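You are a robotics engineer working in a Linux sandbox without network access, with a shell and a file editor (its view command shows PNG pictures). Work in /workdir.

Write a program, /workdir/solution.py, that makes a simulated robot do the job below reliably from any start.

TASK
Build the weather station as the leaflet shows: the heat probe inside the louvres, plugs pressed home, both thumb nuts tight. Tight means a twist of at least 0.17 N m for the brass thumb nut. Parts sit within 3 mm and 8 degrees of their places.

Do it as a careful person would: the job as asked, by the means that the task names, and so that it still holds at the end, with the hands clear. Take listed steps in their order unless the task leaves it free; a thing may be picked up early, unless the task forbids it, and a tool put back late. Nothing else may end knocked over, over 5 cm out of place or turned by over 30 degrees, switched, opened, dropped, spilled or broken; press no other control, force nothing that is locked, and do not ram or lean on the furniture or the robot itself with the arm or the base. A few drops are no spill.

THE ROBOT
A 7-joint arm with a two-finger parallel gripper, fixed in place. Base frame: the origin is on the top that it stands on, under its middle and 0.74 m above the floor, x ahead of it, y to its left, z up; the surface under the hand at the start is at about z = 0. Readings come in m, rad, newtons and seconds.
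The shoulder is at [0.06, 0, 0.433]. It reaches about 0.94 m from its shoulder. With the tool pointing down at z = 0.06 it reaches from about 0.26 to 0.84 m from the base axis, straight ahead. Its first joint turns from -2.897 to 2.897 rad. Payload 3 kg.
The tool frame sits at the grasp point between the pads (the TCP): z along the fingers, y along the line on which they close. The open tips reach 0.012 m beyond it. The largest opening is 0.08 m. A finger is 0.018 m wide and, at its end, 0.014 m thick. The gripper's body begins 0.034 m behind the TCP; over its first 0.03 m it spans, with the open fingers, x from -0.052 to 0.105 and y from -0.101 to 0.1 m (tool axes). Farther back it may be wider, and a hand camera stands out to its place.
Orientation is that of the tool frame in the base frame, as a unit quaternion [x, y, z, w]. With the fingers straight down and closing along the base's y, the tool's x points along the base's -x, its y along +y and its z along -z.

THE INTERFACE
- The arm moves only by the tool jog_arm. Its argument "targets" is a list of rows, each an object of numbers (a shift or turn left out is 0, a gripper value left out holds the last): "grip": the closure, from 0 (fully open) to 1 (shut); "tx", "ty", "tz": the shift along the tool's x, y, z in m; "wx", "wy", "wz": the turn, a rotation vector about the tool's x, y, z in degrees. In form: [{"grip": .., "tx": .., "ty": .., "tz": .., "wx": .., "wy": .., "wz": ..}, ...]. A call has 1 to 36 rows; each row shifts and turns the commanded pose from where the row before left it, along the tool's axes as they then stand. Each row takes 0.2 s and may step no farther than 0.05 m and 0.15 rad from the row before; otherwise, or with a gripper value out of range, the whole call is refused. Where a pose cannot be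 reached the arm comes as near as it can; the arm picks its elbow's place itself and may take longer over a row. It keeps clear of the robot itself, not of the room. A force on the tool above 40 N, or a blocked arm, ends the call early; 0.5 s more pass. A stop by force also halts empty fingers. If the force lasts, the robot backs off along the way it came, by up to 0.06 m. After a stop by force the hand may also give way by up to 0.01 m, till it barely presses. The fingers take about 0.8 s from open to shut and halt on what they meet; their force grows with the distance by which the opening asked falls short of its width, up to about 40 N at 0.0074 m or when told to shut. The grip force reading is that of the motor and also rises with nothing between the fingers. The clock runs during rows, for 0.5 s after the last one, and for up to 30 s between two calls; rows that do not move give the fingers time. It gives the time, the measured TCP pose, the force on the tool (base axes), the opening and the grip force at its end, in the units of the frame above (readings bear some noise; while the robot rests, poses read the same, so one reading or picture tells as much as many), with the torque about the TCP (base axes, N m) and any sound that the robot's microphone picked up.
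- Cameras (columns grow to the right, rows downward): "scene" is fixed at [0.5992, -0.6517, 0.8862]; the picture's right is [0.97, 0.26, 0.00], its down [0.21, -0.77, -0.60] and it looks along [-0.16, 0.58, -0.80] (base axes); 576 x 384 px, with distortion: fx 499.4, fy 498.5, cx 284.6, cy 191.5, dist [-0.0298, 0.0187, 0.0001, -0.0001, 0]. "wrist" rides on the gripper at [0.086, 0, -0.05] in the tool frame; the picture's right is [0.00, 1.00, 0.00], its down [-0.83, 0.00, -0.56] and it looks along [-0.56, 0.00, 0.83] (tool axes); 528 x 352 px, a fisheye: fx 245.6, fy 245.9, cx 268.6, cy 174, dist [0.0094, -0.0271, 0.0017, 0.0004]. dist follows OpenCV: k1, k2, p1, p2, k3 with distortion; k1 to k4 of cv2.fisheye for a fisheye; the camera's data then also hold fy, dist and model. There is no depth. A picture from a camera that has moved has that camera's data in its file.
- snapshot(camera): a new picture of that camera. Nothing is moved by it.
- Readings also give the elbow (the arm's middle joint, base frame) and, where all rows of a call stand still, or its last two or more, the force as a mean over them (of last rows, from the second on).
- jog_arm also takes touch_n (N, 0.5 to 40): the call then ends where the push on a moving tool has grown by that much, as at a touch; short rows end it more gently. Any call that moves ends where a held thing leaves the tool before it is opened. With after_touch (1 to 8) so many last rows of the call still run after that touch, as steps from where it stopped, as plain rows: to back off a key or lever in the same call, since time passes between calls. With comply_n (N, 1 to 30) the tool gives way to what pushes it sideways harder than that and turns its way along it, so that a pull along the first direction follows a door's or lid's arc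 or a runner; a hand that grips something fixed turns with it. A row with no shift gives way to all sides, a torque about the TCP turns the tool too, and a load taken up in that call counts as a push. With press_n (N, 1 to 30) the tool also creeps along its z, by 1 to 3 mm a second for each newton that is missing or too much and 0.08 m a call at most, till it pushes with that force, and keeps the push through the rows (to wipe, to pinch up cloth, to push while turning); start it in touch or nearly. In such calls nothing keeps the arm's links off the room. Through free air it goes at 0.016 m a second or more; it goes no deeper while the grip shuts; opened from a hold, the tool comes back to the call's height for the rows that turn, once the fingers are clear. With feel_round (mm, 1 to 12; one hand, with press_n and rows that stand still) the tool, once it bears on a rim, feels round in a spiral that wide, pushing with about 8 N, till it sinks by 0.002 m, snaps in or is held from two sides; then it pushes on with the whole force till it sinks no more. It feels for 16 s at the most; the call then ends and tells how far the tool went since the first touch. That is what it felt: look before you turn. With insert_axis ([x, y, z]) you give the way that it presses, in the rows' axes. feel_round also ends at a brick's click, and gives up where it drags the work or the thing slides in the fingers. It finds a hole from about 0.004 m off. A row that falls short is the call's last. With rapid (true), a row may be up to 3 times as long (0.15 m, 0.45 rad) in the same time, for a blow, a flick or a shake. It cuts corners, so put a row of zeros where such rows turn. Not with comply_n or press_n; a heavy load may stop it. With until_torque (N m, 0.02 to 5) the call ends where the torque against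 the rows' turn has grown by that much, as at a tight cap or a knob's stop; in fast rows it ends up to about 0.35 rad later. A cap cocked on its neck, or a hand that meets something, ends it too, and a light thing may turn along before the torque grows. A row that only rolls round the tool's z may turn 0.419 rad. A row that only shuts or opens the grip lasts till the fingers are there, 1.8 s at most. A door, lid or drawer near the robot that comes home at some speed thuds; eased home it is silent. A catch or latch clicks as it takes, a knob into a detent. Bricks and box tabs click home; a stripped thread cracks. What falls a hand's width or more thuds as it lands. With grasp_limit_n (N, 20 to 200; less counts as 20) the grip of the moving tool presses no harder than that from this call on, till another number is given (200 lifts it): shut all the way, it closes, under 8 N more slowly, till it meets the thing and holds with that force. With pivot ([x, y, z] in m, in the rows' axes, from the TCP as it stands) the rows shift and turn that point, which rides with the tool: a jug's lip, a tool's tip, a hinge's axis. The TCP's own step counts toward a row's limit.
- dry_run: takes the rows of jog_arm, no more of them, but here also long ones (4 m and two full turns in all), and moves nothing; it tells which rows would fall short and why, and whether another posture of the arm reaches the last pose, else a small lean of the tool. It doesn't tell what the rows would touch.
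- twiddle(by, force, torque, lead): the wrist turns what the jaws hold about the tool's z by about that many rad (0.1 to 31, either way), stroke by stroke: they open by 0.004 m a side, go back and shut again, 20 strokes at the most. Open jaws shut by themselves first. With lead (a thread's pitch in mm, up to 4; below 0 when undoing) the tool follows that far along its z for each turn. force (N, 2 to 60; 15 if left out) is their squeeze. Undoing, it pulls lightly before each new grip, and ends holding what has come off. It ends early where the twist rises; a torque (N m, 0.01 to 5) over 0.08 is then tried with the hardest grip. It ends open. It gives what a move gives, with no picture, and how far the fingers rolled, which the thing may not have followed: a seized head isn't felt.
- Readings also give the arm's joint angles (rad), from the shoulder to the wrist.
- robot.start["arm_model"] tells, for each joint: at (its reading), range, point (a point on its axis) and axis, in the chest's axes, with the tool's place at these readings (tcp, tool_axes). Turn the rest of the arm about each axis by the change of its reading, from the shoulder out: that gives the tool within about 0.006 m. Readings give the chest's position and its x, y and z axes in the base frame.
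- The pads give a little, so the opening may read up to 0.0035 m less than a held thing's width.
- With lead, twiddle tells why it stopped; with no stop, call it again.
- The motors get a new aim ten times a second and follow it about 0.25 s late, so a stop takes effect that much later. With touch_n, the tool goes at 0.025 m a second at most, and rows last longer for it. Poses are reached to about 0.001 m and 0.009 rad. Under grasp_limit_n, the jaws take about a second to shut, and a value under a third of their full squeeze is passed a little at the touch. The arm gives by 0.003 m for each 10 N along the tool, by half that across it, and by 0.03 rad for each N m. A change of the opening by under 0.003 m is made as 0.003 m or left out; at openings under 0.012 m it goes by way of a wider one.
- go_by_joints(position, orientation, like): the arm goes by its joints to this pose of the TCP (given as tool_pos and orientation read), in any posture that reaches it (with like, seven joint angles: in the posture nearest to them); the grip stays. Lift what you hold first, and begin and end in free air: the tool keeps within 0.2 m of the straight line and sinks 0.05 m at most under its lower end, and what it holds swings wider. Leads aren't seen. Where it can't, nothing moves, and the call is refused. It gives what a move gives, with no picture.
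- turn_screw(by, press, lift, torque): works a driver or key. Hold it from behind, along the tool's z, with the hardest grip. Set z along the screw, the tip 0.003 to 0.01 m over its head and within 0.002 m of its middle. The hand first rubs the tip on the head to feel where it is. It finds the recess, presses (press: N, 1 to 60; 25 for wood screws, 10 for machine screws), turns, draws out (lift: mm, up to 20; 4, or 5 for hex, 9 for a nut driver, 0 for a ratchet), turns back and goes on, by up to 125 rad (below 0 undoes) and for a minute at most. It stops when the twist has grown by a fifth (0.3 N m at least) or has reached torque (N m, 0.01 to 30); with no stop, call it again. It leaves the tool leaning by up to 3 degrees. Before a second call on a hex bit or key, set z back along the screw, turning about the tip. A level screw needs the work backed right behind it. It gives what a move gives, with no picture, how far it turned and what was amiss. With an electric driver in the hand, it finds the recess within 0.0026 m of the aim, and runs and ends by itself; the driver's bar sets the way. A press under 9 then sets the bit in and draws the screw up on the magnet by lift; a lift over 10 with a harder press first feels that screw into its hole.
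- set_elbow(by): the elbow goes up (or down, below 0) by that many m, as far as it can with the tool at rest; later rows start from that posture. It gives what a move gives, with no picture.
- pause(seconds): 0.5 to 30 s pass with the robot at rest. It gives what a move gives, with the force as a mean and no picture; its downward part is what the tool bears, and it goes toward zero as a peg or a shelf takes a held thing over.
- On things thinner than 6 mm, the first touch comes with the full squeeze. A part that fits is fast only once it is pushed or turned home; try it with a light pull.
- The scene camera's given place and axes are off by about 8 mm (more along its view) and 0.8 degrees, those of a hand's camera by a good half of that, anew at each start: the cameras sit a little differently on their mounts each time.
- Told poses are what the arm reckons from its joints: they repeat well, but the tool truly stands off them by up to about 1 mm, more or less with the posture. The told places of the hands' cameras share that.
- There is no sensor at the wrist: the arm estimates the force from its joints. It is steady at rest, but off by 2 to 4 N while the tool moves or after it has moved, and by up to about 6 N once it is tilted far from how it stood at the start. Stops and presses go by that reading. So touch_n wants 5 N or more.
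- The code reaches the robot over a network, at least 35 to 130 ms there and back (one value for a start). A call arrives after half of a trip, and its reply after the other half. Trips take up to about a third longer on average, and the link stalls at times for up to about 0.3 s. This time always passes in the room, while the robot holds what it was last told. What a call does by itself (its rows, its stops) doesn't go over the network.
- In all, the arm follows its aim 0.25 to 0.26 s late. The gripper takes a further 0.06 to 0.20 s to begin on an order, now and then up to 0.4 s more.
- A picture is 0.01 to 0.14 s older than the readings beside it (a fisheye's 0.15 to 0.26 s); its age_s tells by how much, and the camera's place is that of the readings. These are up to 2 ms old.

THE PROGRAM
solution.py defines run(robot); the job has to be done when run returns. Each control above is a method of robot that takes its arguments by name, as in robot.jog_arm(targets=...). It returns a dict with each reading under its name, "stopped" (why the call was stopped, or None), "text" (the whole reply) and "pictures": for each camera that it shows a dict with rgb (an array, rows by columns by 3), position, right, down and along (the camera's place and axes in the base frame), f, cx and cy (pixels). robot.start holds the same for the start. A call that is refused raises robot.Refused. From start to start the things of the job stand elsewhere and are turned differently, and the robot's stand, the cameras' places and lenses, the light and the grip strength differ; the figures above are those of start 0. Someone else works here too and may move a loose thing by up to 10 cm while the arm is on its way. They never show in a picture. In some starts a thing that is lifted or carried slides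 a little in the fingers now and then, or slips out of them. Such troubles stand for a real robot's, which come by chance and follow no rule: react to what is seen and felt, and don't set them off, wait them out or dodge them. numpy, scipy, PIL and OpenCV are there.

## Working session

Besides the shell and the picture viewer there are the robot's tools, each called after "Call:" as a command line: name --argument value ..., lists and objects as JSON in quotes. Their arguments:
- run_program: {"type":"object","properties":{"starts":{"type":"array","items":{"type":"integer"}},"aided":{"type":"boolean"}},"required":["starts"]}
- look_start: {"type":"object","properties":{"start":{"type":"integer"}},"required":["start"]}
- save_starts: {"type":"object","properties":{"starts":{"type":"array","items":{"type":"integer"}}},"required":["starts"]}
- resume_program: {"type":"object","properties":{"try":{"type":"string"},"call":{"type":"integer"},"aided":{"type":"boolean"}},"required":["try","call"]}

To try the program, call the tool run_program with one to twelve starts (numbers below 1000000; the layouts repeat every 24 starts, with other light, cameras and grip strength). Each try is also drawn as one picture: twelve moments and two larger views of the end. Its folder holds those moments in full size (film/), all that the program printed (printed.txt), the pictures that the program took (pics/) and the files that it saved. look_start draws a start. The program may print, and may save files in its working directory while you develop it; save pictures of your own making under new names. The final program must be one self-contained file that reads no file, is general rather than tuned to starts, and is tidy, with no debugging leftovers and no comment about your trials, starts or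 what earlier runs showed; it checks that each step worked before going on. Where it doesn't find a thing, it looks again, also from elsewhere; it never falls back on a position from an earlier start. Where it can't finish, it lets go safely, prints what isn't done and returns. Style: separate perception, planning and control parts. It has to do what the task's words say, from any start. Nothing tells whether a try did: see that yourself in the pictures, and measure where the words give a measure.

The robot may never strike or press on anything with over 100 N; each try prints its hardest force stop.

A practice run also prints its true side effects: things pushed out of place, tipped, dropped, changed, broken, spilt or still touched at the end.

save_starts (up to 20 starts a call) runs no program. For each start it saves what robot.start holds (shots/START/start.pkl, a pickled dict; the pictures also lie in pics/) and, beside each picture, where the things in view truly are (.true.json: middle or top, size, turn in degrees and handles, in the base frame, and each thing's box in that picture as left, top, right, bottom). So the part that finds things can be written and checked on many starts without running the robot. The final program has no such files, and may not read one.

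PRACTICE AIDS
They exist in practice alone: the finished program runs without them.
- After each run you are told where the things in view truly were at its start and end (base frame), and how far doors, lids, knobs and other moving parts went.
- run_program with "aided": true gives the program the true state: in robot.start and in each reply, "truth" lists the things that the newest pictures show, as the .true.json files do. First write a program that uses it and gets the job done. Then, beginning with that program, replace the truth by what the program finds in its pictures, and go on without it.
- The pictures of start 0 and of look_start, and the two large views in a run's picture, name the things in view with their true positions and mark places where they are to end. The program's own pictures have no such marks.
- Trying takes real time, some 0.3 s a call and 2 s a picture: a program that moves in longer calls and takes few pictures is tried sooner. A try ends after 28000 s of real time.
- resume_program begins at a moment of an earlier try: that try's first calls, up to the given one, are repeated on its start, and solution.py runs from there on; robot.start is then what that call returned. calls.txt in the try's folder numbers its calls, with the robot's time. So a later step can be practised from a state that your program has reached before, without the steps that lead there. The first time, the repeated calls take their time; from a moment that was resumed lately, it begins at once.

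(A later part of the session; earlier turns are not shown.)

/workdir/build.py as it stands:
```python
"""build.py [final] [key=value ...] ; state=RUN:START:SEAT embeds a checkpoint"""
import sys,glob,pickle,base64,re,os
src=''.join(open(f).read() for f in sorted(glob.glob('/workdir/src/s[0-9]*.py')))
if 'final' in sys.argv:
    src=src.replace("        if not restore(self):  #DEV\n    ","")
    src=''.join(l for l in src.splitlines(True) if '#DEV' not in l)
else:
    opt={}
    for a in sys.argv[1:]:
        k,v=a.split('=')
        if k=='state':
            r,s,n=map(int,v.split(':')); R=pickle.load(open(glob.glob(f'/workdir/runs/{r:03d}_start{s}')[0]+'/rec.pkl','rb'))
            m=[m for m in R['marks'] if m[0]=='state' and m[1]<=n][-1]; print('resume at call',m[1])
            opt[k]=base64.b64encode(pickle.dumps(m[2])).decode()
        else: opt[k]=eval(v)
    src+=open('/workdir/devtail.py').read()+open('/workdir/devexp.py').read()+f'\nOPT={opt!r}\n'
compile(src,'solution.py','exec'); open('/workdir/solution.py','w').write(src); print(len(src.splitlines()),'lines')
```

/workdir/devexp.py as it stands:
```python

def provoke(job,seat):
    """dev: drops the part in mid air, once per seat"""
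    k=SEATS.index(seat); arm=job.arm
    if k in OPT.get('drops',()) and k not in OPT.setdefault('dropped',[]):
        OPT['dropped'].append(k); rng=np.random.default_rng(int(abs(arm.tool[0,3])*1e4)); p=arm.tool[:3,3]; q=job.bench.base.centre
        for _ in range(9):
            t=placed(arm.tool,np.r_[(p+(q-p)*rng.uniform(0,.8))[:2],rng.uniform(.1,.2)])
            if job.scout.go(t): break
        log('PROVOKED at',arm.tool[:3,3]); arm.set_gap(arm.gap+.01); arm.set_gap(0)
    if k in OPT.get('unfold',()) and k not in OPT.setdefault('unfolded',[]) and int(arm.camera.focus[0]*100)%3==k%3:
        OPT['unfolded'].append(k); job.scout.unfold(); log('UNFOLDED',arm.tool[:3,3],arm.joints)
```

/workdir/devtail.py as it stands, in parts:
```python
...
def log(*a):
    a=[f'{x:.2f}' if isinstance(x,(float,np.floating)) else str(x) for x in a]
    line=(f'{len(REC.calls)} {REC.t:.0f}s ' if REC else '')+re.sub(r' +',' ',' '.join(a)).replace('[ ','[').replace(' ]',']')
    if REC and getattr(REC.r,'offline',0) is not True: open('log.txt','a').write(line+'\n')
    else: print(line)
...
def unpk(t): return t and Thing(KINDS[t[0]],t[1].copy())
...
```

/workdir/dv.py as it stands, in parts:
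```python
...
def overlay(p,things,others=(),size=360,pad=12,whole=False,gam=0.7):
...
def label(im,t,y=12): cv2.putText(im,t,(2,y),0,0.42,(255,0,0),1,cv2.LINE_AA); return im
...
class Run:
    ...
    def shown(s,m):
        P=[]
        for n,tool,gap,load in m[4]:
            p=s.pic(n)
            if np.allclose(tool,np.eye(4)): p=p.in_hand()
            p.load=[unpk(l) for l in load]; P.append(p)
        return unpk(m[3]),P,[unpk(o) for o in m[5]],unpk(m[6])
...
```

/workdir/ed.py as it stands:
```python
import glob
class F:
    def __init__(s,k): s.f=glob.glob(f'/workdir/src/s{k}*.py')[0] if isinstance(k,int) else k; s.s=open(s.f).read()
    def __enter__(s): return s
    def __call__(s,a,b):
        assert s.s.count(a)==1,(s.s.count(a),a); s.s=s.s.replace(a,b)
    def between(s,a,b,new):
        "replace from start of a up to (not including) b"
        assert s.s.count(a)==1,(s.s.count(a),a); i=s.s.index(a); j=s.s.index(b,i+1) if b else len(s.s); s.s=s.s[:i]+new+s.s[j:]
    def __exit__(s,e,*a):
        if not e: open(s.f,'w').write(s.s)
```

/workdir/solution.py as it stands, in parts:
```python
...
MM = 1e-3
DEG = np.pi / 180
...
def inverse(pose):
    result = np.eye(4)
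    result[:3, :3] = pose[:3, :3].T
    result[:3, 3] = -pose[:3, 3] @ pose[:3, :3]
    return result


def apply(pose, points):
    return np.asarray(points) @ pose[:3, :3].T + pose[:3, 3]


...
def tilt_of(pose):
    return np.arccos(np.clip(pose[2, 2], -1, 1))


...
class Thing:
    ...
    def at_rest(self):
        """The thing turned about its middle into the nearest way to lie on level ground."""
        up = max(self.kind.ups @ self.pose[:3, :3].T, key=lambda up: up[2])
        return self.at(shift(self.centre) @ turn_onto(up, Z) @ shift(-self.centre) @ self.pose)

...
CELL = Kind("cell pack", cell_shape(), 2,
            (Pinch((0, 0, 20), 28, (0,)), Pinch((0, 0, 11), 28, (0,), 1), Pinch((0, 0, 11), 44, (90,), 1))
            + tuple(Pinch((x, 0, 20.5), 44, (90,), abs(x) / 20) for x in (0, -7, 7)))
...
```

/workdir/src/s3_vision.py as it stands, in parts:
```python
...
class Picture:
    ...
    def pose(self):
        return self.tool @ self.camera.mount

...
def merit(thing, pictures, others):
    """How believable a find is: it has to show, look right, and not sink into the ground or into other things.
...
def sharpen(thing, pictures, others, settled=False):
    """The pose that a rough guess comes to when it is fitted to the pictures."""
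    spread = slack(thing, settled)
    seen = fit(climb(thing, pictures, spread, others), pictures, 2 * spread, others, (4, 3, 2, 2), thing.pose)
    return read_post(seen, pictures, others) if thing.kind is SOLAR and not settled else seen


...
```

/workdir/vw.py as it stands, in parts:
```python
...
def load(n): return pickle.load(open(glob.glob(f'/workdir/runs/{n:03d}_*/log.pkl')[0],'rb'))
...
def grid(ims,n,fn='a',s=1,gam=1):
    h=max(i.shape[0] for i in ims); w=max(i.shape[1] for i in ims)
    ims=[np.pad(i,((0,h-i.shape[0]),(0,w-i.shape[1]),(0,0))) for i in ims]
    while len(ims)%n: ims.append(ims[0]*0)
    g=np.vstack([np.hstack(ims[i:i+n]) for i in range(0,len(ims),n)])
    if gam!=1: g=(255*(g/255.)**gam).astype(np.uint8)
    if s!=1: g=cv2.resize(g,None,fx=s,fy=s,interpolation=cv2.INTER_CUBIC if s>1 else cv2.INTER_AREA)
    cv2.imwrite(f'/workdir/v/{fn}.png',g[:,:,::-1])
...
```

View /workdir/v/a.png

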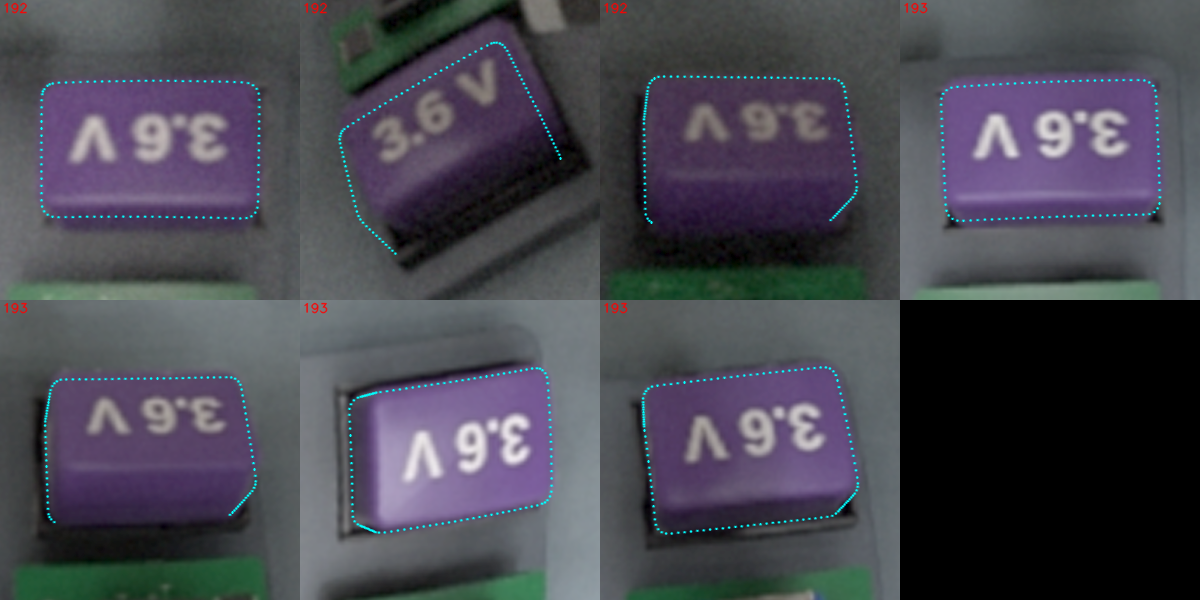

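```bash
cd /workdir; python - <<'E'
from ed import F
with F(3) as r: r("- 0.035 * tilt.any()","- 0.02 * tilt.any()")
E
python build.py final; awk 'length>120' solution.py | wc -l; grep -c "DEV\|log(" solution.py; cat t98.py; (timeout 110 python fake.py 3 stop=5 > o100.txt 2>&1 &); cat > t104.py <<'E'
from dv import *
out=[]
for d in sorted(glob.glob('runs/02[0-4]_start*/rec.pkl')):
    ms=[m for m in pickle.load(open(d,'rb'))['marks'] if m[0]=='show' and m[2]=='AB' and unpk(m[3]).kind is CELL]
    if ms: out.append((d[14:17],round(tilt_of(unpk(ms[-1][3]).pose)/DEG,1)))
print(' '.join(f'{a}:{b}' for a,b in out))
E
timeout 60 python t104.py
```

```text
2599 lines
0
3
import sys,time
from fake import Fake,OPT
import solution
OPT.update({a.split('=')[0]:eval(a.split('=')[1]) for a in sys.argv[2:]})
R=Fake(int(sys.argv[1])); t=time.time(); m=solution.Builder.mount
def mount(s,seat,snaps): print(seat.kind.name,round(time.time()-t),end='; ',flush=True); return m(s,seat,snaps)
solution.Builder.mount=mount; solution.run(R)
124:0.9 125:0.1 127:0.6 137:0.6 145:13.0 147:0.5 149:0.3 150:0.3 153:0.3 154:0.2 163:0.4 165:0.6 166:11.7 167:10.7 168:1.8 152:0.2 155:0.4 156:0.7 157:0.3 158:0.1 159:0.1 160:1.0 162:0.2 164:0.7 173:0.3 174:0.9 175:0.1 176:0.8 177:0.2 185:0.3 186:0.3 191:0.6 193:12.8 194:1.0 196:0.1
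```

```bash
cd /workdir; grep -n "DEV\|log(" solution.py | cut -c1-130; grep -n "^def sharpen" -A22 src/s3_vision.py;  grep -n "^def merit" -A16 src/s3_vision.py; cat > t105.py <<'E'
from dv import *
import dv
dv.log=lambda *a: None; dv.show=lambda *a: None
ims=[]
for run,st in [(20,145),(21,166),(21,167),(24,193)]:
    R=Run(run,st); m=[m for m in R.shows if m[2]=='AB' and unpk(m[3]).kind is CELL][-1]; t,P,O,H=R.shown(m)
    flat=sharpen(t.at_rest(),P,O,settled=True)
    print(st,'merit',round(merit(t,P,O),2),'flat',round(merit(flat,P,O),2),'on mat',(apply(inverse(R.mat.pose),t.centre)/MM).round(1),'up',t.pose[2,:3].round(2))
    for p in P[:3]: ims.append(label(overlay(p,[t],O,260,pad=22),str(st)))
    ims.append(label(overlay(P[0],[flat],O,260,pad=22),'flat'))
grid(ims,4,s=1,gam=1)
E
timeout 60 python t105.py
```

```text
623:    logs = np.log(np.asarray(rgb, np.float32) + DARK_LEVEL)
806:    ratios = np.vstack([np.log(PAINTS[paint][:3] / (smooth[grounds[name] & fair] + 1))
822:        logs = np.log(blurred(picture.rgb, 1.5) + 2)
588:def sharpen(thing, pictures, others, settled=False):
589-    """The pose that a rough guess comes to when it is fitted to the pictures."""
590-    spread = slack(thing, settled)
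591-    seen = fit(climb(thing, pictures, spread, others), pictures, 2 * spread, others, (4, 3, 2, 2), thing.pose)
592-    return read_post(seen, pictures, others) if thing.kind is SOLAR and not settled else seen
593-
594-
595-def refine(thing, pictures, others):
596-    """The merit and exact pose of a roughly known loose part; it most likely stands in a holder or lies flat."""
597-    for holder in HOLDERS_FOR.get(thing.kind, ()):
598-        if thing.off(pictures[0].mat.pose @ holder) < 5 * MM:
599-            finds = [(0, fit(thing, pictures, doubt((1.5, 1.5, 0.4), (0.3, 0.3, 1)), others))]
600-            break
601-    else:
602-        finds = [(0, sharpen(thing.at_rest(), pictures, others, settled=True))]
603-    finds.append((0.07, sharpen(thing, pictures, others)))
604-    return max(((merit(seen, pictures, others) - oddness, seen) for oddness, seen in finds), key=lambda entry: entry[0])
605-
606-
607-def read_post(panel, pictures, others):
608-    """The solar panel turned so that its post shows and bears on something; its face looks the same two ways round."""
609-    def evidence(thing):
610-        sights = sights_of(Thing(SOLAR_POST, thing.pose), pictures, [Thing(SOLAR_FACE, thing.pose), *others])
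564:def merit(thing, pictures, others):
565-    """How believable a find is: it has to show, look right, and not sink into the ground or into other things.
566-
567-    Louvres and roof may take on the table's colour, and each has to match better than the other would in its place.
568-    One that seems to lie right on top of a loose one is most likely that same one seen twice.
569-    """
570-    edges, paints = likeness(thing, pictures, others)
571-    faults = (2 * max(overlap(thing, others) - 0.2, 0)
572-              + 0.05 * max(-height_over_ground(thing, pictures[0].mat) / MM - 3, 0))
573-    if thing.kind in LOOKALIKES:
574-        lead = likeness(Thing(LOOKALIKES[thing.kind], thing.pose), pictures, others) - (edges, paints)
575-        twice = any(other.kind in LOOKALIKES and other.centre[2] < 20 * MM
576-                    and norm(other.centre - thing.centre) < 38 * MM for other in others)
577-        faults, paints = faults + np.clip(lead @ (15, 4), 0, 0.7) + 0.3 * twice, max(paints, 0.3)
578-    return min(edges, likeness(thing, pictures)[0] + 0.06) * (1 + 0.5 * paints) + 0.1 * paints - faults
579-
580-
145 merit 0.21 flat 0.8 on mat [ 229.3 -169.5   14.3] up [0.21 0.07 0.97]
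166 merit 1.18 flat 0.96 on mat [ 134.3 -168.6   16. ] up [ 0.13 -0.16  0.98]
167 merit 0.96 flat 0.7 on mat [ 214.3 -169.4   15.5] up [0.1  0.15 0.98]
193 merit 1.16 flat 1.01 on mat [ 228.3 -165.7   15. ] up [0.2  0.1  0.98]
```

View /workdir/v/a.png

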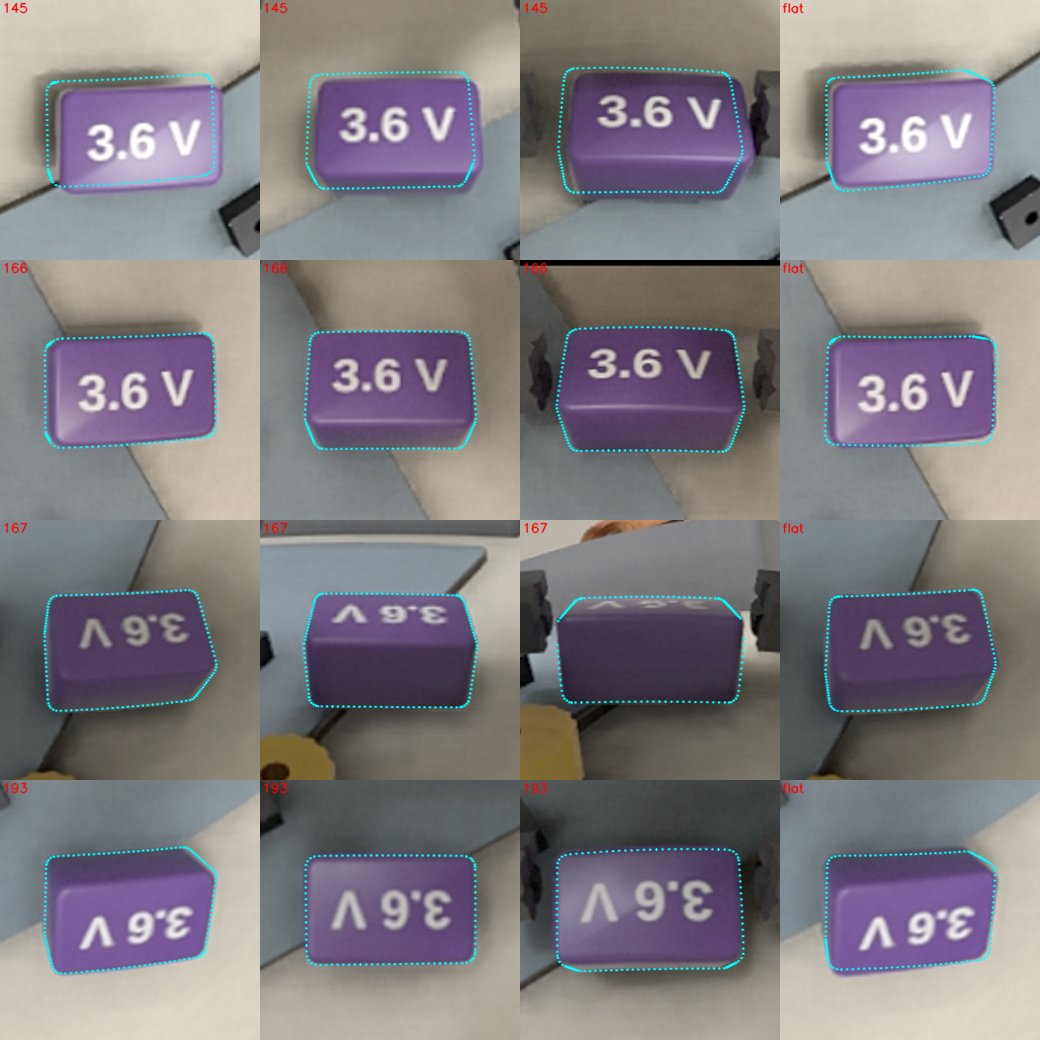

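```bash
cd /workdir; for i in $(seq 50); do pgrep -f "fake.py 3" >/dev/null || break; grep -q "seated" o100.txt && grep -q "after" o100.txt && break; sleep 2; done; grep -v "  s \|poke" o100.txt | tail -12 | cut -c1-170; python -c "import ast;ast.parse(open('solution.py').read())"; diff bak/solution_025.py solution.py | grep '^>' ; md5sum solution.py; cp solution.py bak/solution_026.py; cp -r src bak/src_026
```

```text
173 213s seen 1.23 0.79 [0.1 -0. -0.2 0.1 0.1 -0.1] 
174 213s shut 17.32
176 215s held [0.65 0.62 0.57 0.57 0.15 0.6] [-0.1 -0. 0.1 -0. -0.3 0.3]
180 222s held [0.67 0.63 0.6 0.59 0.48 0.6] [-0.2 0. 0.1 0.1 -0.3 0.]
180 222s base 0.81 [-0. 0. -0.1 0. -0. 0.]
180 222s host 0.84 [0. 0. -0. 0.3 0.4 0.]
182 223s held [0.71 0.68 0.64 0.64 0.1 0.64] [-0.1 0. -0. 0.1 -0.4 -0.]
182 223s base 0.79 [-0. -0. 0.1 -0. 0. 0.]
182 223s host 0.85 [0. -0. 0.1 0.2 0.6 0.1]
189 229s  ~ ['heard: snap']
193 232s ===== 5 screen louvre real 94 cpu 95
193 232s END real 94 cpu 95
>     The cell pack's rounded edges mislead, so it takes more evidence to believe that it has moved.
>         oddness *= caution ** 2
>     up, ray, caution = pictures[-1].tool[2, :3], unit(pictures[-1].camera.mount[:3, 3]), 2 if held.kind is CELL else 1
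>     firm = to_part @ doubt((0.25, 0.7, 0.2), np.array([0.5, 0.5, 1.2]) / caution ** 2)
> def measure_seated(part, pictures, spread, others):
>     """How well a part shows in or near this pose, and where.  The cell pack may stand askew on its bay's rim."""
>     finds = []
>     for tilt in (0 * X, 12 * Y, -12 * Y, 8 * X, -8 * X) if part.kind is CELL else (0 * X,):
>         guess = part.at(nudged(part.pose, np.r_[3 * MM * Z * tilt.any(), tilt * DEG], part.shape.centre))
>         seen = fit(guess, pictures, spread, others, (3, 2))
>         finds.append((likeness(seen, pictures, others)[0] - 0.02 * tilt.any(), seen))
>     return max(finds, key=lambda entry: entry[0])
> 
> 
>         """Whether a part that was let go shows in its seat.
> 
>         In doubt it is looked at from the sides.  The cell pack always is, since its tilt hardly shows from above.
>         """
>         bench, sides = self.bench, ((-45, 50, 0.19), (45, 50, 0.19))
>         for views in (sides, ((0, 55, 0.17), (90, 60, 0.17))) if seat.kind is CELL else ((), sides):
>             score, seen = measure_seated(part, pictures, doubt(0.7, 0.7) if views else doubt(0.4, 0.4), others)
>             in_place = norm(seen.centre - part.centre) < 3 * MM and angle_between(seen.pose, part.pose) < 6 * DEG
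>             if in_place and score > (0.33 if views else 0.45):
>         if score > 0.33:
>             bench.built[seat] = inverse(bench.base.pose) @ seen.pose
>         if not take.grasp.rough:
>             self.check_load([scout.picture()])
>         return take
> 
>     def check_load(self, pictures):
>         """Measures the held part.  If it has swung away in the fingers, it is laid down to be taken anew."""
>         if not self.scout.locate_held(pictures):
>         self.check_load(pictures)
>             self.check_load(pictures[-1:])
ff9dba475fc5e817b614e4354fde9218  solution.py
```

Call:
run_program --starts '[216,235,217,218,220,223]'

```text
start 216: the program ran to its end; ended at 1675 s after 812 calls; force stops 0; side effects: none; picture: runs/027_start216/film.png
truly, at the start (base frame, m): purple cell pack middle [0.447, -0.251, 0.015], turned -91.0 degrees; screen louvre middle [0.189, -0.062, 0.008], turned 20.0 degrees; screen louvre middle [0.281, 0.144, 0.014], turned -45.0 degrees; screen louvre middle [0.348, 0.211, 0.014], turned -45.0 degrees; screen louvre middle [0.31, 0.015, 0.014], turned 45.0 degrees; screen louvre middle [0.408, 0.112, 0.014], turned 45.0 degrees; screen roof middle [0.516, 0.064, 0.021], turned -45.0 degrees; cup wheel middle [0.761, -0.154, 0.022], turned 89.0 degrees; wind vane middle [0.671, -0.045, 0.022], turned -52.0 degrees; heat probe middle [0.509, -0.233, 0.039], turned -45.0 degrees; smoke sniffer middle [0.384, -0.12, 0.019], turned -145.0 degrees; logger board middle [0.576, -0.222, 0.016], turned 155.0 degrees; radio module middle [0.622, -0.191, 0.014], turned -77.0 degrees; brass thumb nut middle [0.259, -0.17, 0.007], turned -48.0 degrees; brass thumb nut middle [0.349, -0.086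, 0.013], turned 126.0 degrees; cross arm middle [0.615, -0.035, 0.037], turned -45.0 degrees
truly, at the end (base frame, m): purple cell pack middle [0.506, -0.136, 0.027], turned -45.0 degrees; screen louvre middle [0.436, -0.032, 0.095], turned -45.0 degrees; screen louvre middle [0.435, -0.033, 0.065], turned -45.0 degrees; screen louvre middle [0.436, -0.032, 0.05], turned -45.0 degrees; screen louvre middle [0.435, -0.033, 0.08], turned -45.0 degrees; screen louvre middle [0.435, -0.033, 0.035], turned -45.0 degrees; screen roof middle [0.435, -0.033, 0.117], turned -45.0 degrees; cup wheel middle [0.395, -0.003, 0.181], turned -165.0 degrees; wind vane middle [0.471, -0.068, 0.181], turned -45.0 degrees; smoke sniffer middle [0.406, -0.063, 0.03], turned 177.0 degrees; logger board middle [0.478, -0.103, 0.03], turned -45.0 degrees; radio module middle [0.478, -0.103, 0.044], turned 135.0 degrees; brass thumb nut middle [0.461, -0.058, 0.125], turned -82.0 degrees; brass thumb nut middle [0.411, -0.007, 0.125], turned 158.0 degrees; cross arm middle [0.435, -0.033, 0.148], turned -45.0 degrees; stub aerial middle [0.518, -0.058, 0.059], turned -61.0 degrees
The weather station is built.

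start 235: the program ran to its end; ended at 1629 s after 811 calls; force stops 0; side effects: none; picture: runs/027_start235/film.png
truly, at the start (base frame, m): purple cell pack middle [0.502, 0.176, 0.017], turned -51.0 degrees; screen louvre middle [0.197, 0.205, 0.014], turned 0.0 degrees; screen louvre middle [0.197, 0.3, 0.014], turned 0.0 degrees; screen louvre middle [0.197, 0.395, 0.014], turned 0.0 degrees; screen louvre middle [0.309, 0.23, 0.014], turned 90.0 degrees; screen louvre middle [0.309, 0.368, 0.014], turned 90.0 degrees; screen roof middle [0.42, 0.41, 0.021], turned 0.0 degrees; cup wheel middle [0.783, 0.457, 0.022], turned 53.0 degrees; wind vane middle [0.634, 0.345, 0.022], turned 4.0 degrees; heat probe middle [0.625, 0.195, 0.039], turned 0.0 degrees; smoke sniffer middle [0.581, 0.14, 0.013], turned 161.0 degrees; logger board middle [0.63, 0.275, 0.019], turned 0.0 degrees; radio module middle [0.688, 0.256, 0.015], turned 157.0 degrees; brass thumb nut middle [0.394, 0.16, 0.013], turned -6.0 degrees; brass thumb nut middle [0.413, 0.103, 0.007], turned 2.0 degrees; cross arm middle [0.56, 0.41, 0.037], turned 0.0 degrees
truly, at the end (base frame, m): purple cell pack middle [0.555, 0.261, 0.027], turned 0.0 degrees; screen louvre middle [0.433, 0.286, 0.095], turned 179.0 degrees; screen louvre middle [0.433, 0.286, 0.08], turned -1.0 degrees; screen louvre middle [0.433, 0.286, 0.05], turned -1.0 degrees; screen louvre middle [0.433, 0.286, 0.065], turned -1.0 degrees; screen louvre middle [0.433, 0.287, 0.035], turned -1.0 degrees; screen roof middle [0.433, 0.286, 0.117], turned -1.0 degrees; cup wheel middle [0.384, 0.279, 0.182], turned -120.0 degrees; wind vane middle [0.484, 0.286, 0.182], turned 0.0 degrees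; smoke sniffer middle [0.432, 0.244, 0.03], turned 153.0 degrees; logger board middle [0.513, 0.266, 0.03], turned -1.0 degrees; radio module middle [0.513, 0.266, 0.044], turned -180.0 degrees; brass thumb nut middle [0.397, 0.287, 0.125], turned -93.0 degrees; brass thumb nut middle [0.469, 0.286, 0.125], turned -38.0 degrees; cross arm middle [0.433, 0.286, 0.148], turned -1.0 degrees; stub aerial middle [0.509, 0.326, 0.059], turned -17.0 degrees
The weather station is built.

start 217: the program ran to its end; ended at 1798 s after 888 calls; force stops 0; side effects: none; picture: runs/027_start217/film.png
truly, at the start (base frame, m): purple cell pack middle [0.703, 0.146, 0.016], turned 60.0 degrees; screen louvre middle [0.197, 0.205, 0.014], turned 0.0 degrees; screen louvre middle [0.197, 0.3, 0.014], turned 0.0 degrees; screen louvre middle [0.151, 0.476, 0.009], turned -161.0 degrees; screen louvre middle [0.31, 0.136, 0.011], turned 72.0 degrees; screen louvre middle [0.309, 0.368, 0.014], turned 90.0 degrees; screen roof middle [0.42, 0.41, 0.021], turned 0.0 degrees; cup wheel middle [0.747, 0.387, 0.022], turned 146.0 degrees; wind vane middle [0.657, 0.374, 0.022], turned 90.0 degrees; heat probe middle [0.625, 0.195, 0.039], turned 0.0 degrees; smoke sniffer middle [0.582, 0.117, 0.013], turned 105.0 degrees; logger board middle [0.63, 0.275, 0.019], turned 0.0 degrees; radio module middle [0.622, 0.327, 0.014], turned 76.0 degrees; brass thumb nut middle [0.492, 0.141, 0.008], turned 46.0 degrees; brass thumb nut middle [0.444, 0.056, 0.007], turned 156.0 degrees; cross arm middle [0.56, 0.41, 0.037], turned 0.0 degrees
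truly, at the end (base frame, m): purple cell pack middle [0.556, 0.261, 0.027], turned -1.0 degrees; screen louvre middle [0.434, 0.287, 0.065], turned 179.0 degrees; screen louvre middle [0.434, 0.287, 0.035], turned -1.0 degrees; screen louvre middle [0.435, 0.287, 0.095], turned 179.0 degrees; screen louvre middle [0.434, 0.287, 0.05], turned -1.0 degrees; screen louvre middle [0.434, 0.287, 0.08], turned -1.0 degrees; screen roof middle [0.435, 0.287, 0.117], turned -1.0 degrees; cup wheel middle [0.398, 0.288, 0.182], turned -1.0 degrees; wind vane middle [0.485, 0.286, 0.182], turned -1.0 degrees; smoke sniffer middle [0.434, 0.243, 0.03], turned 134.0 degrees; logger board middle [0.514, 0.265, 0.03], turned 179.0 degrees; radio module middle [0.514, 0.265, 0.044], turned -2.0 degrees; brass thumb nut middle [0.398, 0.287, 0.125], turned 122.0 degrees; brass thumb nut middle [0.47, 0.286, 0.125], turned 132.0 degrees; cross arm middle [0.435, 0.287, 0.148], turned -1.0 degrees; stub aerial middle [0.511, 0.325, 0.059], turned -17.0 degrees
The weather station is built.

start 218: the program ran to its end; ended at 1573 s after 751 calls; force stops 0; side effects: none; picture: runs/027_start218/film.png
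truly, at the start (base frame, m): purple cell pack middle [0.6, 0.078, 0.011], turned -73.0 degrees; screen louvre middle [0.197, 0.205, 0.014], turned 0.0 degrees; screen louvre middle [0.197, 0.3, 0.014], turned 0.0 degrees; screen louvre middle [0.197, 0.395, 0.014], turned 0.0 degrees; screen louvre middle [0.309, 0.23, 0.014], turned 90.0 degrees; screen louvre middle [0.299, 0.392, 0.014], turned -99.0 degrees; screen roof middle [0.42, 0.41, 0.021], turned 0.0 degrees; cup wheel middle [0.732, 0.386, 0.022], turned 37.0 degrees; wind vane middle [0.622, 0.354, 0.022], turned 114.0 degrees; heat probe middle [0.625, 0.195, 0.039], turned 0.0 degrees; smoke sniffer middle [0.547, 0.087, 0.013], turned -6.0 degrees; logger board middle [0.63, 0.275, 0.019], turned 0.0 degrees; radio module middle [0.68, 0.239, 0.014], turned -148.0 degrees; brass thumb nut middle [0.391, 0.075, 0.007], turned 59.0 degrees; brass thumb nut middle [0.443, 0.195, 0.013], turned 30.0 degrees; cross arm middle [0.56, 0.41, 0.037], turned 0.0 degrees
truly, at the end (base frame, m): purple cell pack middle [0.555, 0.262, 0.027], turned -1.0 degrees; screen louvre middle [0.434, 0.287, 0.095], turned 179.0 degrees; screen louvre middle [0.434, 0.287, 0.08], turned -1.0 degrees; screen louvre middle [0.433, 0.287, 0.05], turned -1.0 degrees; screen louvre middle [0.433, 0.287, 0.065], turned -1.0 degrees; screen louvre middle [0.433, 0.287, 0.035], turned 179.0 degrees; screen roof middle [0.434, 0.287, 0.117], turned -1.0 degrees; cup wheel middle [0.385, 0.28, 0.182], turned -120.0 degrees; wind vane middle [0.485, 0.286, 0.182], turned 0.0 degrees; smoke sniffer middle [0.433, 0.244, 0.03], turned 141.0 degrees; logger board middle [0.513, 0.266, 0.03], turned -1.0 degrees; radio module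 middle [0.513, 0.266, 0.044], turned -1.0 degrees; brass thumb nut middle [0.469, 0.287, 0.125], turned 31.0 degrees; brass thumb nut middle [0.397, 0.287, 0.125], turned -71.0 degrees; cross arm middle [0.434, 0.287, 0.148], turned -1.0 degrees; stub aerial middle [0.51, 0.326, 0.059], turned -17.0 degrees
The weather station is built.

start 220: the program ran to its end; ended at 1848 s after 901 calls; force stops 0; side effects: none; picture: runs/027_start220/film.png
truly, at the start (base frame, m): purple cell pack middle [0.512, -0.351, 0.011], turned 134.0 degrees; screen louvre middle [0.214, 0.076, 0.014], turned -45.0 degrees; screen louvre middle [0.3, 0.158, 0.014], turned -156.0 degrees; screen louvre middle [0.404, 0.239, 0.011], turned 44.0 degrees; screen louvre middle [0.296, 0.001, 0.014], turned -130.0 degrees; screen louvre middle [0.408, 0.112, 0.014], turned 45.0 degrees; screen roof middle [0.516, 0.064, 0.021], turned -45.0 degrees; cup wheel middle [0.735, -0.184, 0.022], turned -148.0 degrees; wind vane middle [0.647, -0.139, 0.022], turned 91.0 degrees; heat probe middle [0.509, -0.233, 0.039], turned -45.0 degrees; smoke sniffer middle [0.417, -0.13, 0.019], turned 68.0 degrees; logger board middle [0.569, -0.18, 0.019], turned -45.0 degrees; radio module middle [0.597, -0.24, 0.013], turned -134.0 degrees; brass thumb nut middle [0.569, -0.296, 0.013], turned -137.0 degrees; brass thumb nut middle [0.284, -0.139, 0.007], turned 156.0 degrees; cross arm middle [0.615, -0.035, 0.037], turned -45.0 degrees
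truly, at the end (base frame, m): purple cell pack middle [0.507, -0.137, 0.027], turned -45.0 degrees; screen louvre middle [0.437, -0.035, 0.095], turned -45.0 degrees; screen louvre middle [0.437, -0.035, 0.065], turned 135.0 degrees; screen louvre middle [0.437, -0.035, 0.05], turned -45.0 degrees; screen louvre middle [0.438, -0.034, 0.08], turned 135.0 degrees; screen louvre middle [0.437, -0.035, 0.035], turned -45.0 degrees; screen roof middle [0.437, -0.034, 0.117], turned -45.0 degrees; cup wheel middle [0.397, -0.005, 0.182], turned -165.0 degrees; wind vane middle [0.473, -0.07, 0.182], turned -45.0 degrees; smoke sniffer middle [0.407, -0.065, 0.03], turned 46.0 degrees; logger board middle [0.479, -0.105, 0.03], turned -45.0 degrees; radio module middle [0.479, -0.105, 0.044], turned 135.0 degrees; brass thumb nut middle [0.462, -0.06, 0.125], turned -173.0 degrees; brass thumb nut middle [0.412, -0.009, 0.125], turned 124.0 degrees; cross arm middle [0.437, -0.034, 0.148], turned -45.0 degrees; stub aerial middle [0.519, -0.06, 0.059], turned -60.0 degrees
The weather station is built.

start 223: the program ran to its end; ended at 1628 s after 779 calls; force stops 0; side effects: none; picture: runs/027_start223/film.png
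truly, at the start (base frame, m): purple cell pack middle [0.37, -0.317, 0.011], turned 164.0 degrees; screen louvre middle [0.21, -0.075, 0.008], turned -54.0 degrees; screen louvre middle [0.281, 0.144, 0.014], turned -45.0 degrees; screen louvre middle [0.347, 0.308, 0.011], turned 124.0 degrees; screen louvre middle [0.31, 0.015, 0.014], turned 45.0 degrees; screen louvre middle [0.42, 0.14, 0.014], turned 35.0 degrees; screen roof middle [0.516, 0.064, 0.021], turned -45.0 degrees; cup wheel middle [0.753, -0.232, 0.022], turned -132.0 degrees; wind vane middle [0.7, -0.103, 0.022], turned 48.0 degrees; heat probe middle [0.509, -0.233, 0.039], turned -45.0 degrees; smoke sniffer middle [0.631, -0.355, 0.019], turned 43.0 degrees; logger board middle [0.569, -0.18, 0.019], turned -45.0 degrees; radio module middle [0.558, -0.035, 0.014], turned -4.0 degrees; brass thumb nut middle [0.29, -0.172, 0.007], turned -167.0 degrees; brass thumb nut middle [0.383, -0.233, 0.007], turned 125.0 degrees; cross arm middle [0.615, -0.035, 0.037], turned -45.0 degrees
truly, at the end (base frame, m): purple cell pack middle [0.507, -0.137, 0.027], turned -45.0 degrees; screen louvre middle [0.437, -0.033, 0.095], turned -45.0 degrees; screen louvre middle [0.437, -0.033, 0.065], turned -45.0 degrees; screen louvre middle [0.438, -0.033, 0.035], turned -45.0 degrees; screen louvre middle [0.438, -0.034, 0.08], turned -45.0 degrees; screen louvre middle [0.437, -0.034, 0.05], turned -45.0 degrees; screen roof middle [0.437, -0.034, 0.117], turned -45.0 degrees; cup wheel middle [0.406, 0.008, 0.182], turned 75.0 degrees; wind vane middle [0.472, -0.069, 0.182], turned -45.0 degrees; smoke sniffer middle [0.407, -0.064, 0.03], turned 157.0 degrees; logger board middle [0.48, -0.104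, 0.03], turned 135.0 degrees; radio module middle [0.48, -0.104, 0.044], turned -45.0 degrees; brass thumb nut middle [0.463, -0.059, 0.125], turned 174.0 degrees; brass thumb nut middle [0.412, -0.008, 0.125], turned 70.0 degrees; cross arm middle [0.437, -0.034, 0.148], turned -45.0 degrees; stub aerial middle [0.519, -0.059, 0.059], turned -62.0 degrees
The weather station is built.
```

```bash
cd /workdir; md5sum solution.py runs/027_start216/solution.py; grep -n "open(\|pickle\|imwrite\|^import\|^from" solution.py; python - <<'E'
import cv2,glob,numpy as np
ims=[]
for s in (216,235,217,218,220,223):
    f=sorted(glob.glob(f'runs/027_start{s}/pics/*_wrist.png'),key=lambda f:int(f.split('/')[-1].split('_')[0]))[-1]
    im=cv2.imread(f)[50:260,165:375]; im=(255*(cv2.resize(im,None,fx=2,fy=2,interpolation=cv2.INTER_CUBIC)/255.)**0.7).astype(np.uint8); cv2.putText(im,str(s),(5,20),0,0.7,(0,255,255),2); ims.append(im)
cv2.imwrite('v/a.png',np.vstack([np.hstack(ims[:3]),np.hstack(ims[3:])]))
E
for d in runs/025_start{208,211,213,214} runs/027_start*; do echo $d $(grep -c pause $d/calls.txt); done
```

```text
ff9dba475fc5e817b614e4354fde9218  solution.py
ff9dba475fc5e817b614e4354fde9218  runs/027_start216/solution.py
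8:from contextlib import suppress
9:from dataclasses import dataclass, replace
10:from functools import cached_property, lru_cache
11:import itertools
13:import cv2
14:import numpy as np
15:from scipy.optimize import least_squares
16:from scipy.spatial import ConvexHull, cKDTree
17:from scipy.spatial.transform import Rotation
runs/025_start208 0
runs/025_start211 1
runs/025_start213 0
runs/025_start214 0
runs/027_start216 1
runs/027_start217 0
runs/027_start218 0
runs/027_start220 1
runs/027_start223 0
runs/027_start235 0
```

View /workdir/v/a.png

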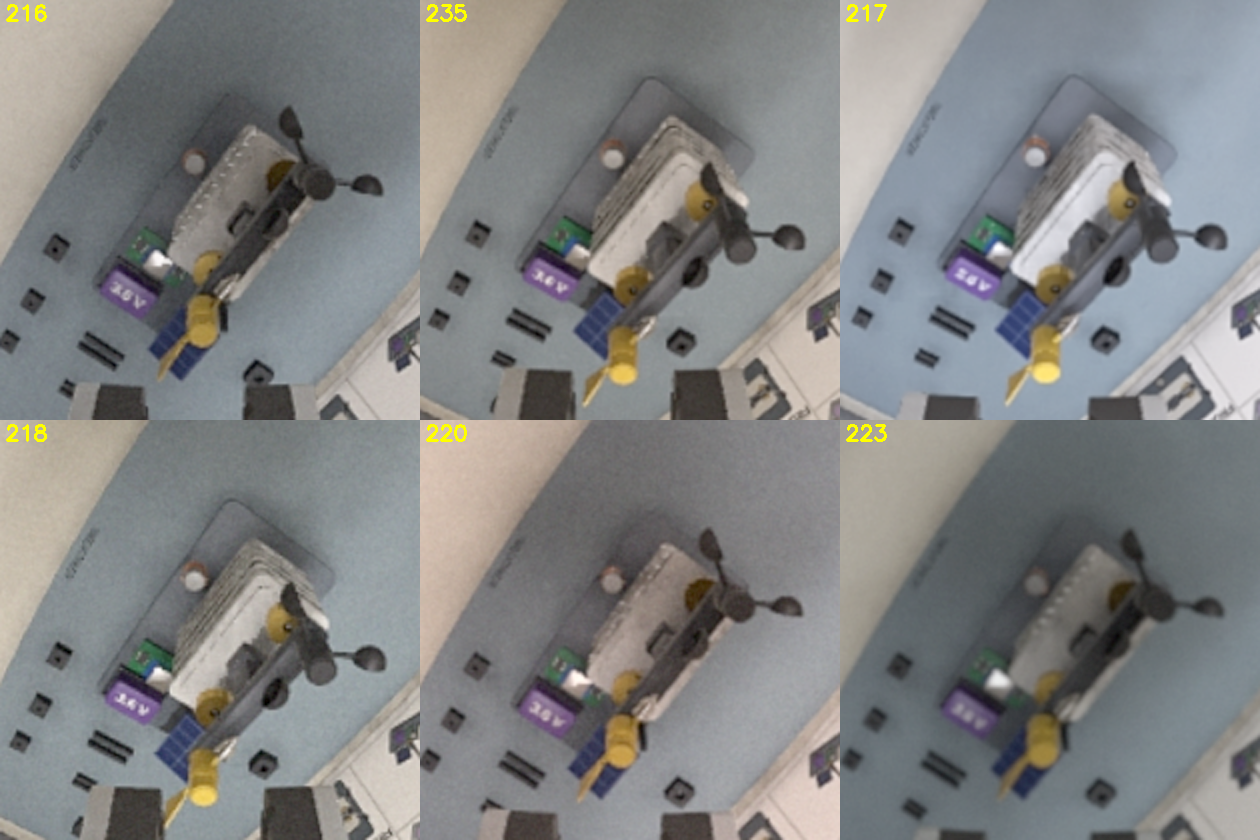

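```bash
cd /workdir; python - <<'E'
import cv2,glob,numpy as np
rows=[]
for d in ('025_start211','027_start216','027_start220'):
    L=[l.split() for l in open(f'runs/{d}/calls.txt')]; k=[i for i,l in enumerate(L) if l[3]=='pause'][0]
    n=sum(l[3]=='snapshot' for l in L[:k]); F=sorted(glob.glob(f'runs/{d}/pics/*_wrist.png'),key=lambda f:int(f.split('/')[-1].split('_')[0]))[1:]
    print(d,L[k],len(F),sum(l[3]=='snapshot' for l in L)); ims=[]
    for f in (F[n-1],F[n],F[n+1]):
        im=(255*(cv2.resize(cv2.imread(f),None,fx=.8,fy=.8)/255.)**0.7).astype(np.uint8); cv2.putText(im,d[-3:]+' '+f[-13:-10],(5,20),0,0.6,(0,255,255),2); ims.append(im)
    rows.append(np.hstack(ims))
cv2.imwrite('v/a.png',np.vstack(rows))
E
```

```text
025_start211 ['458', '890.7', 's', 'pause'] 235 235
027_start216 ['738', '1534.8', 's', 'pause'] 191 191
027_start220 ['442', '822.2', 's', 'pause'] 230 230
```

View /workdir/v/a.png

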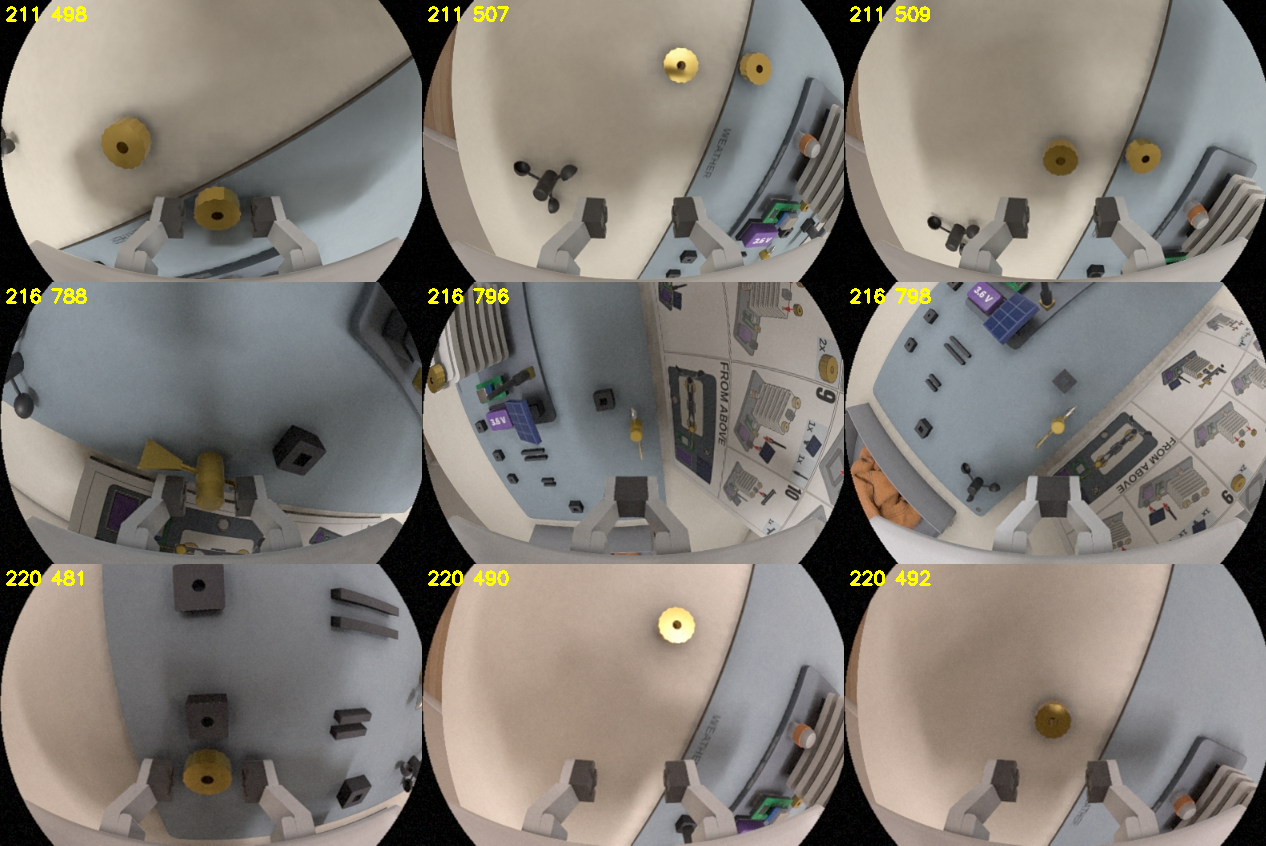

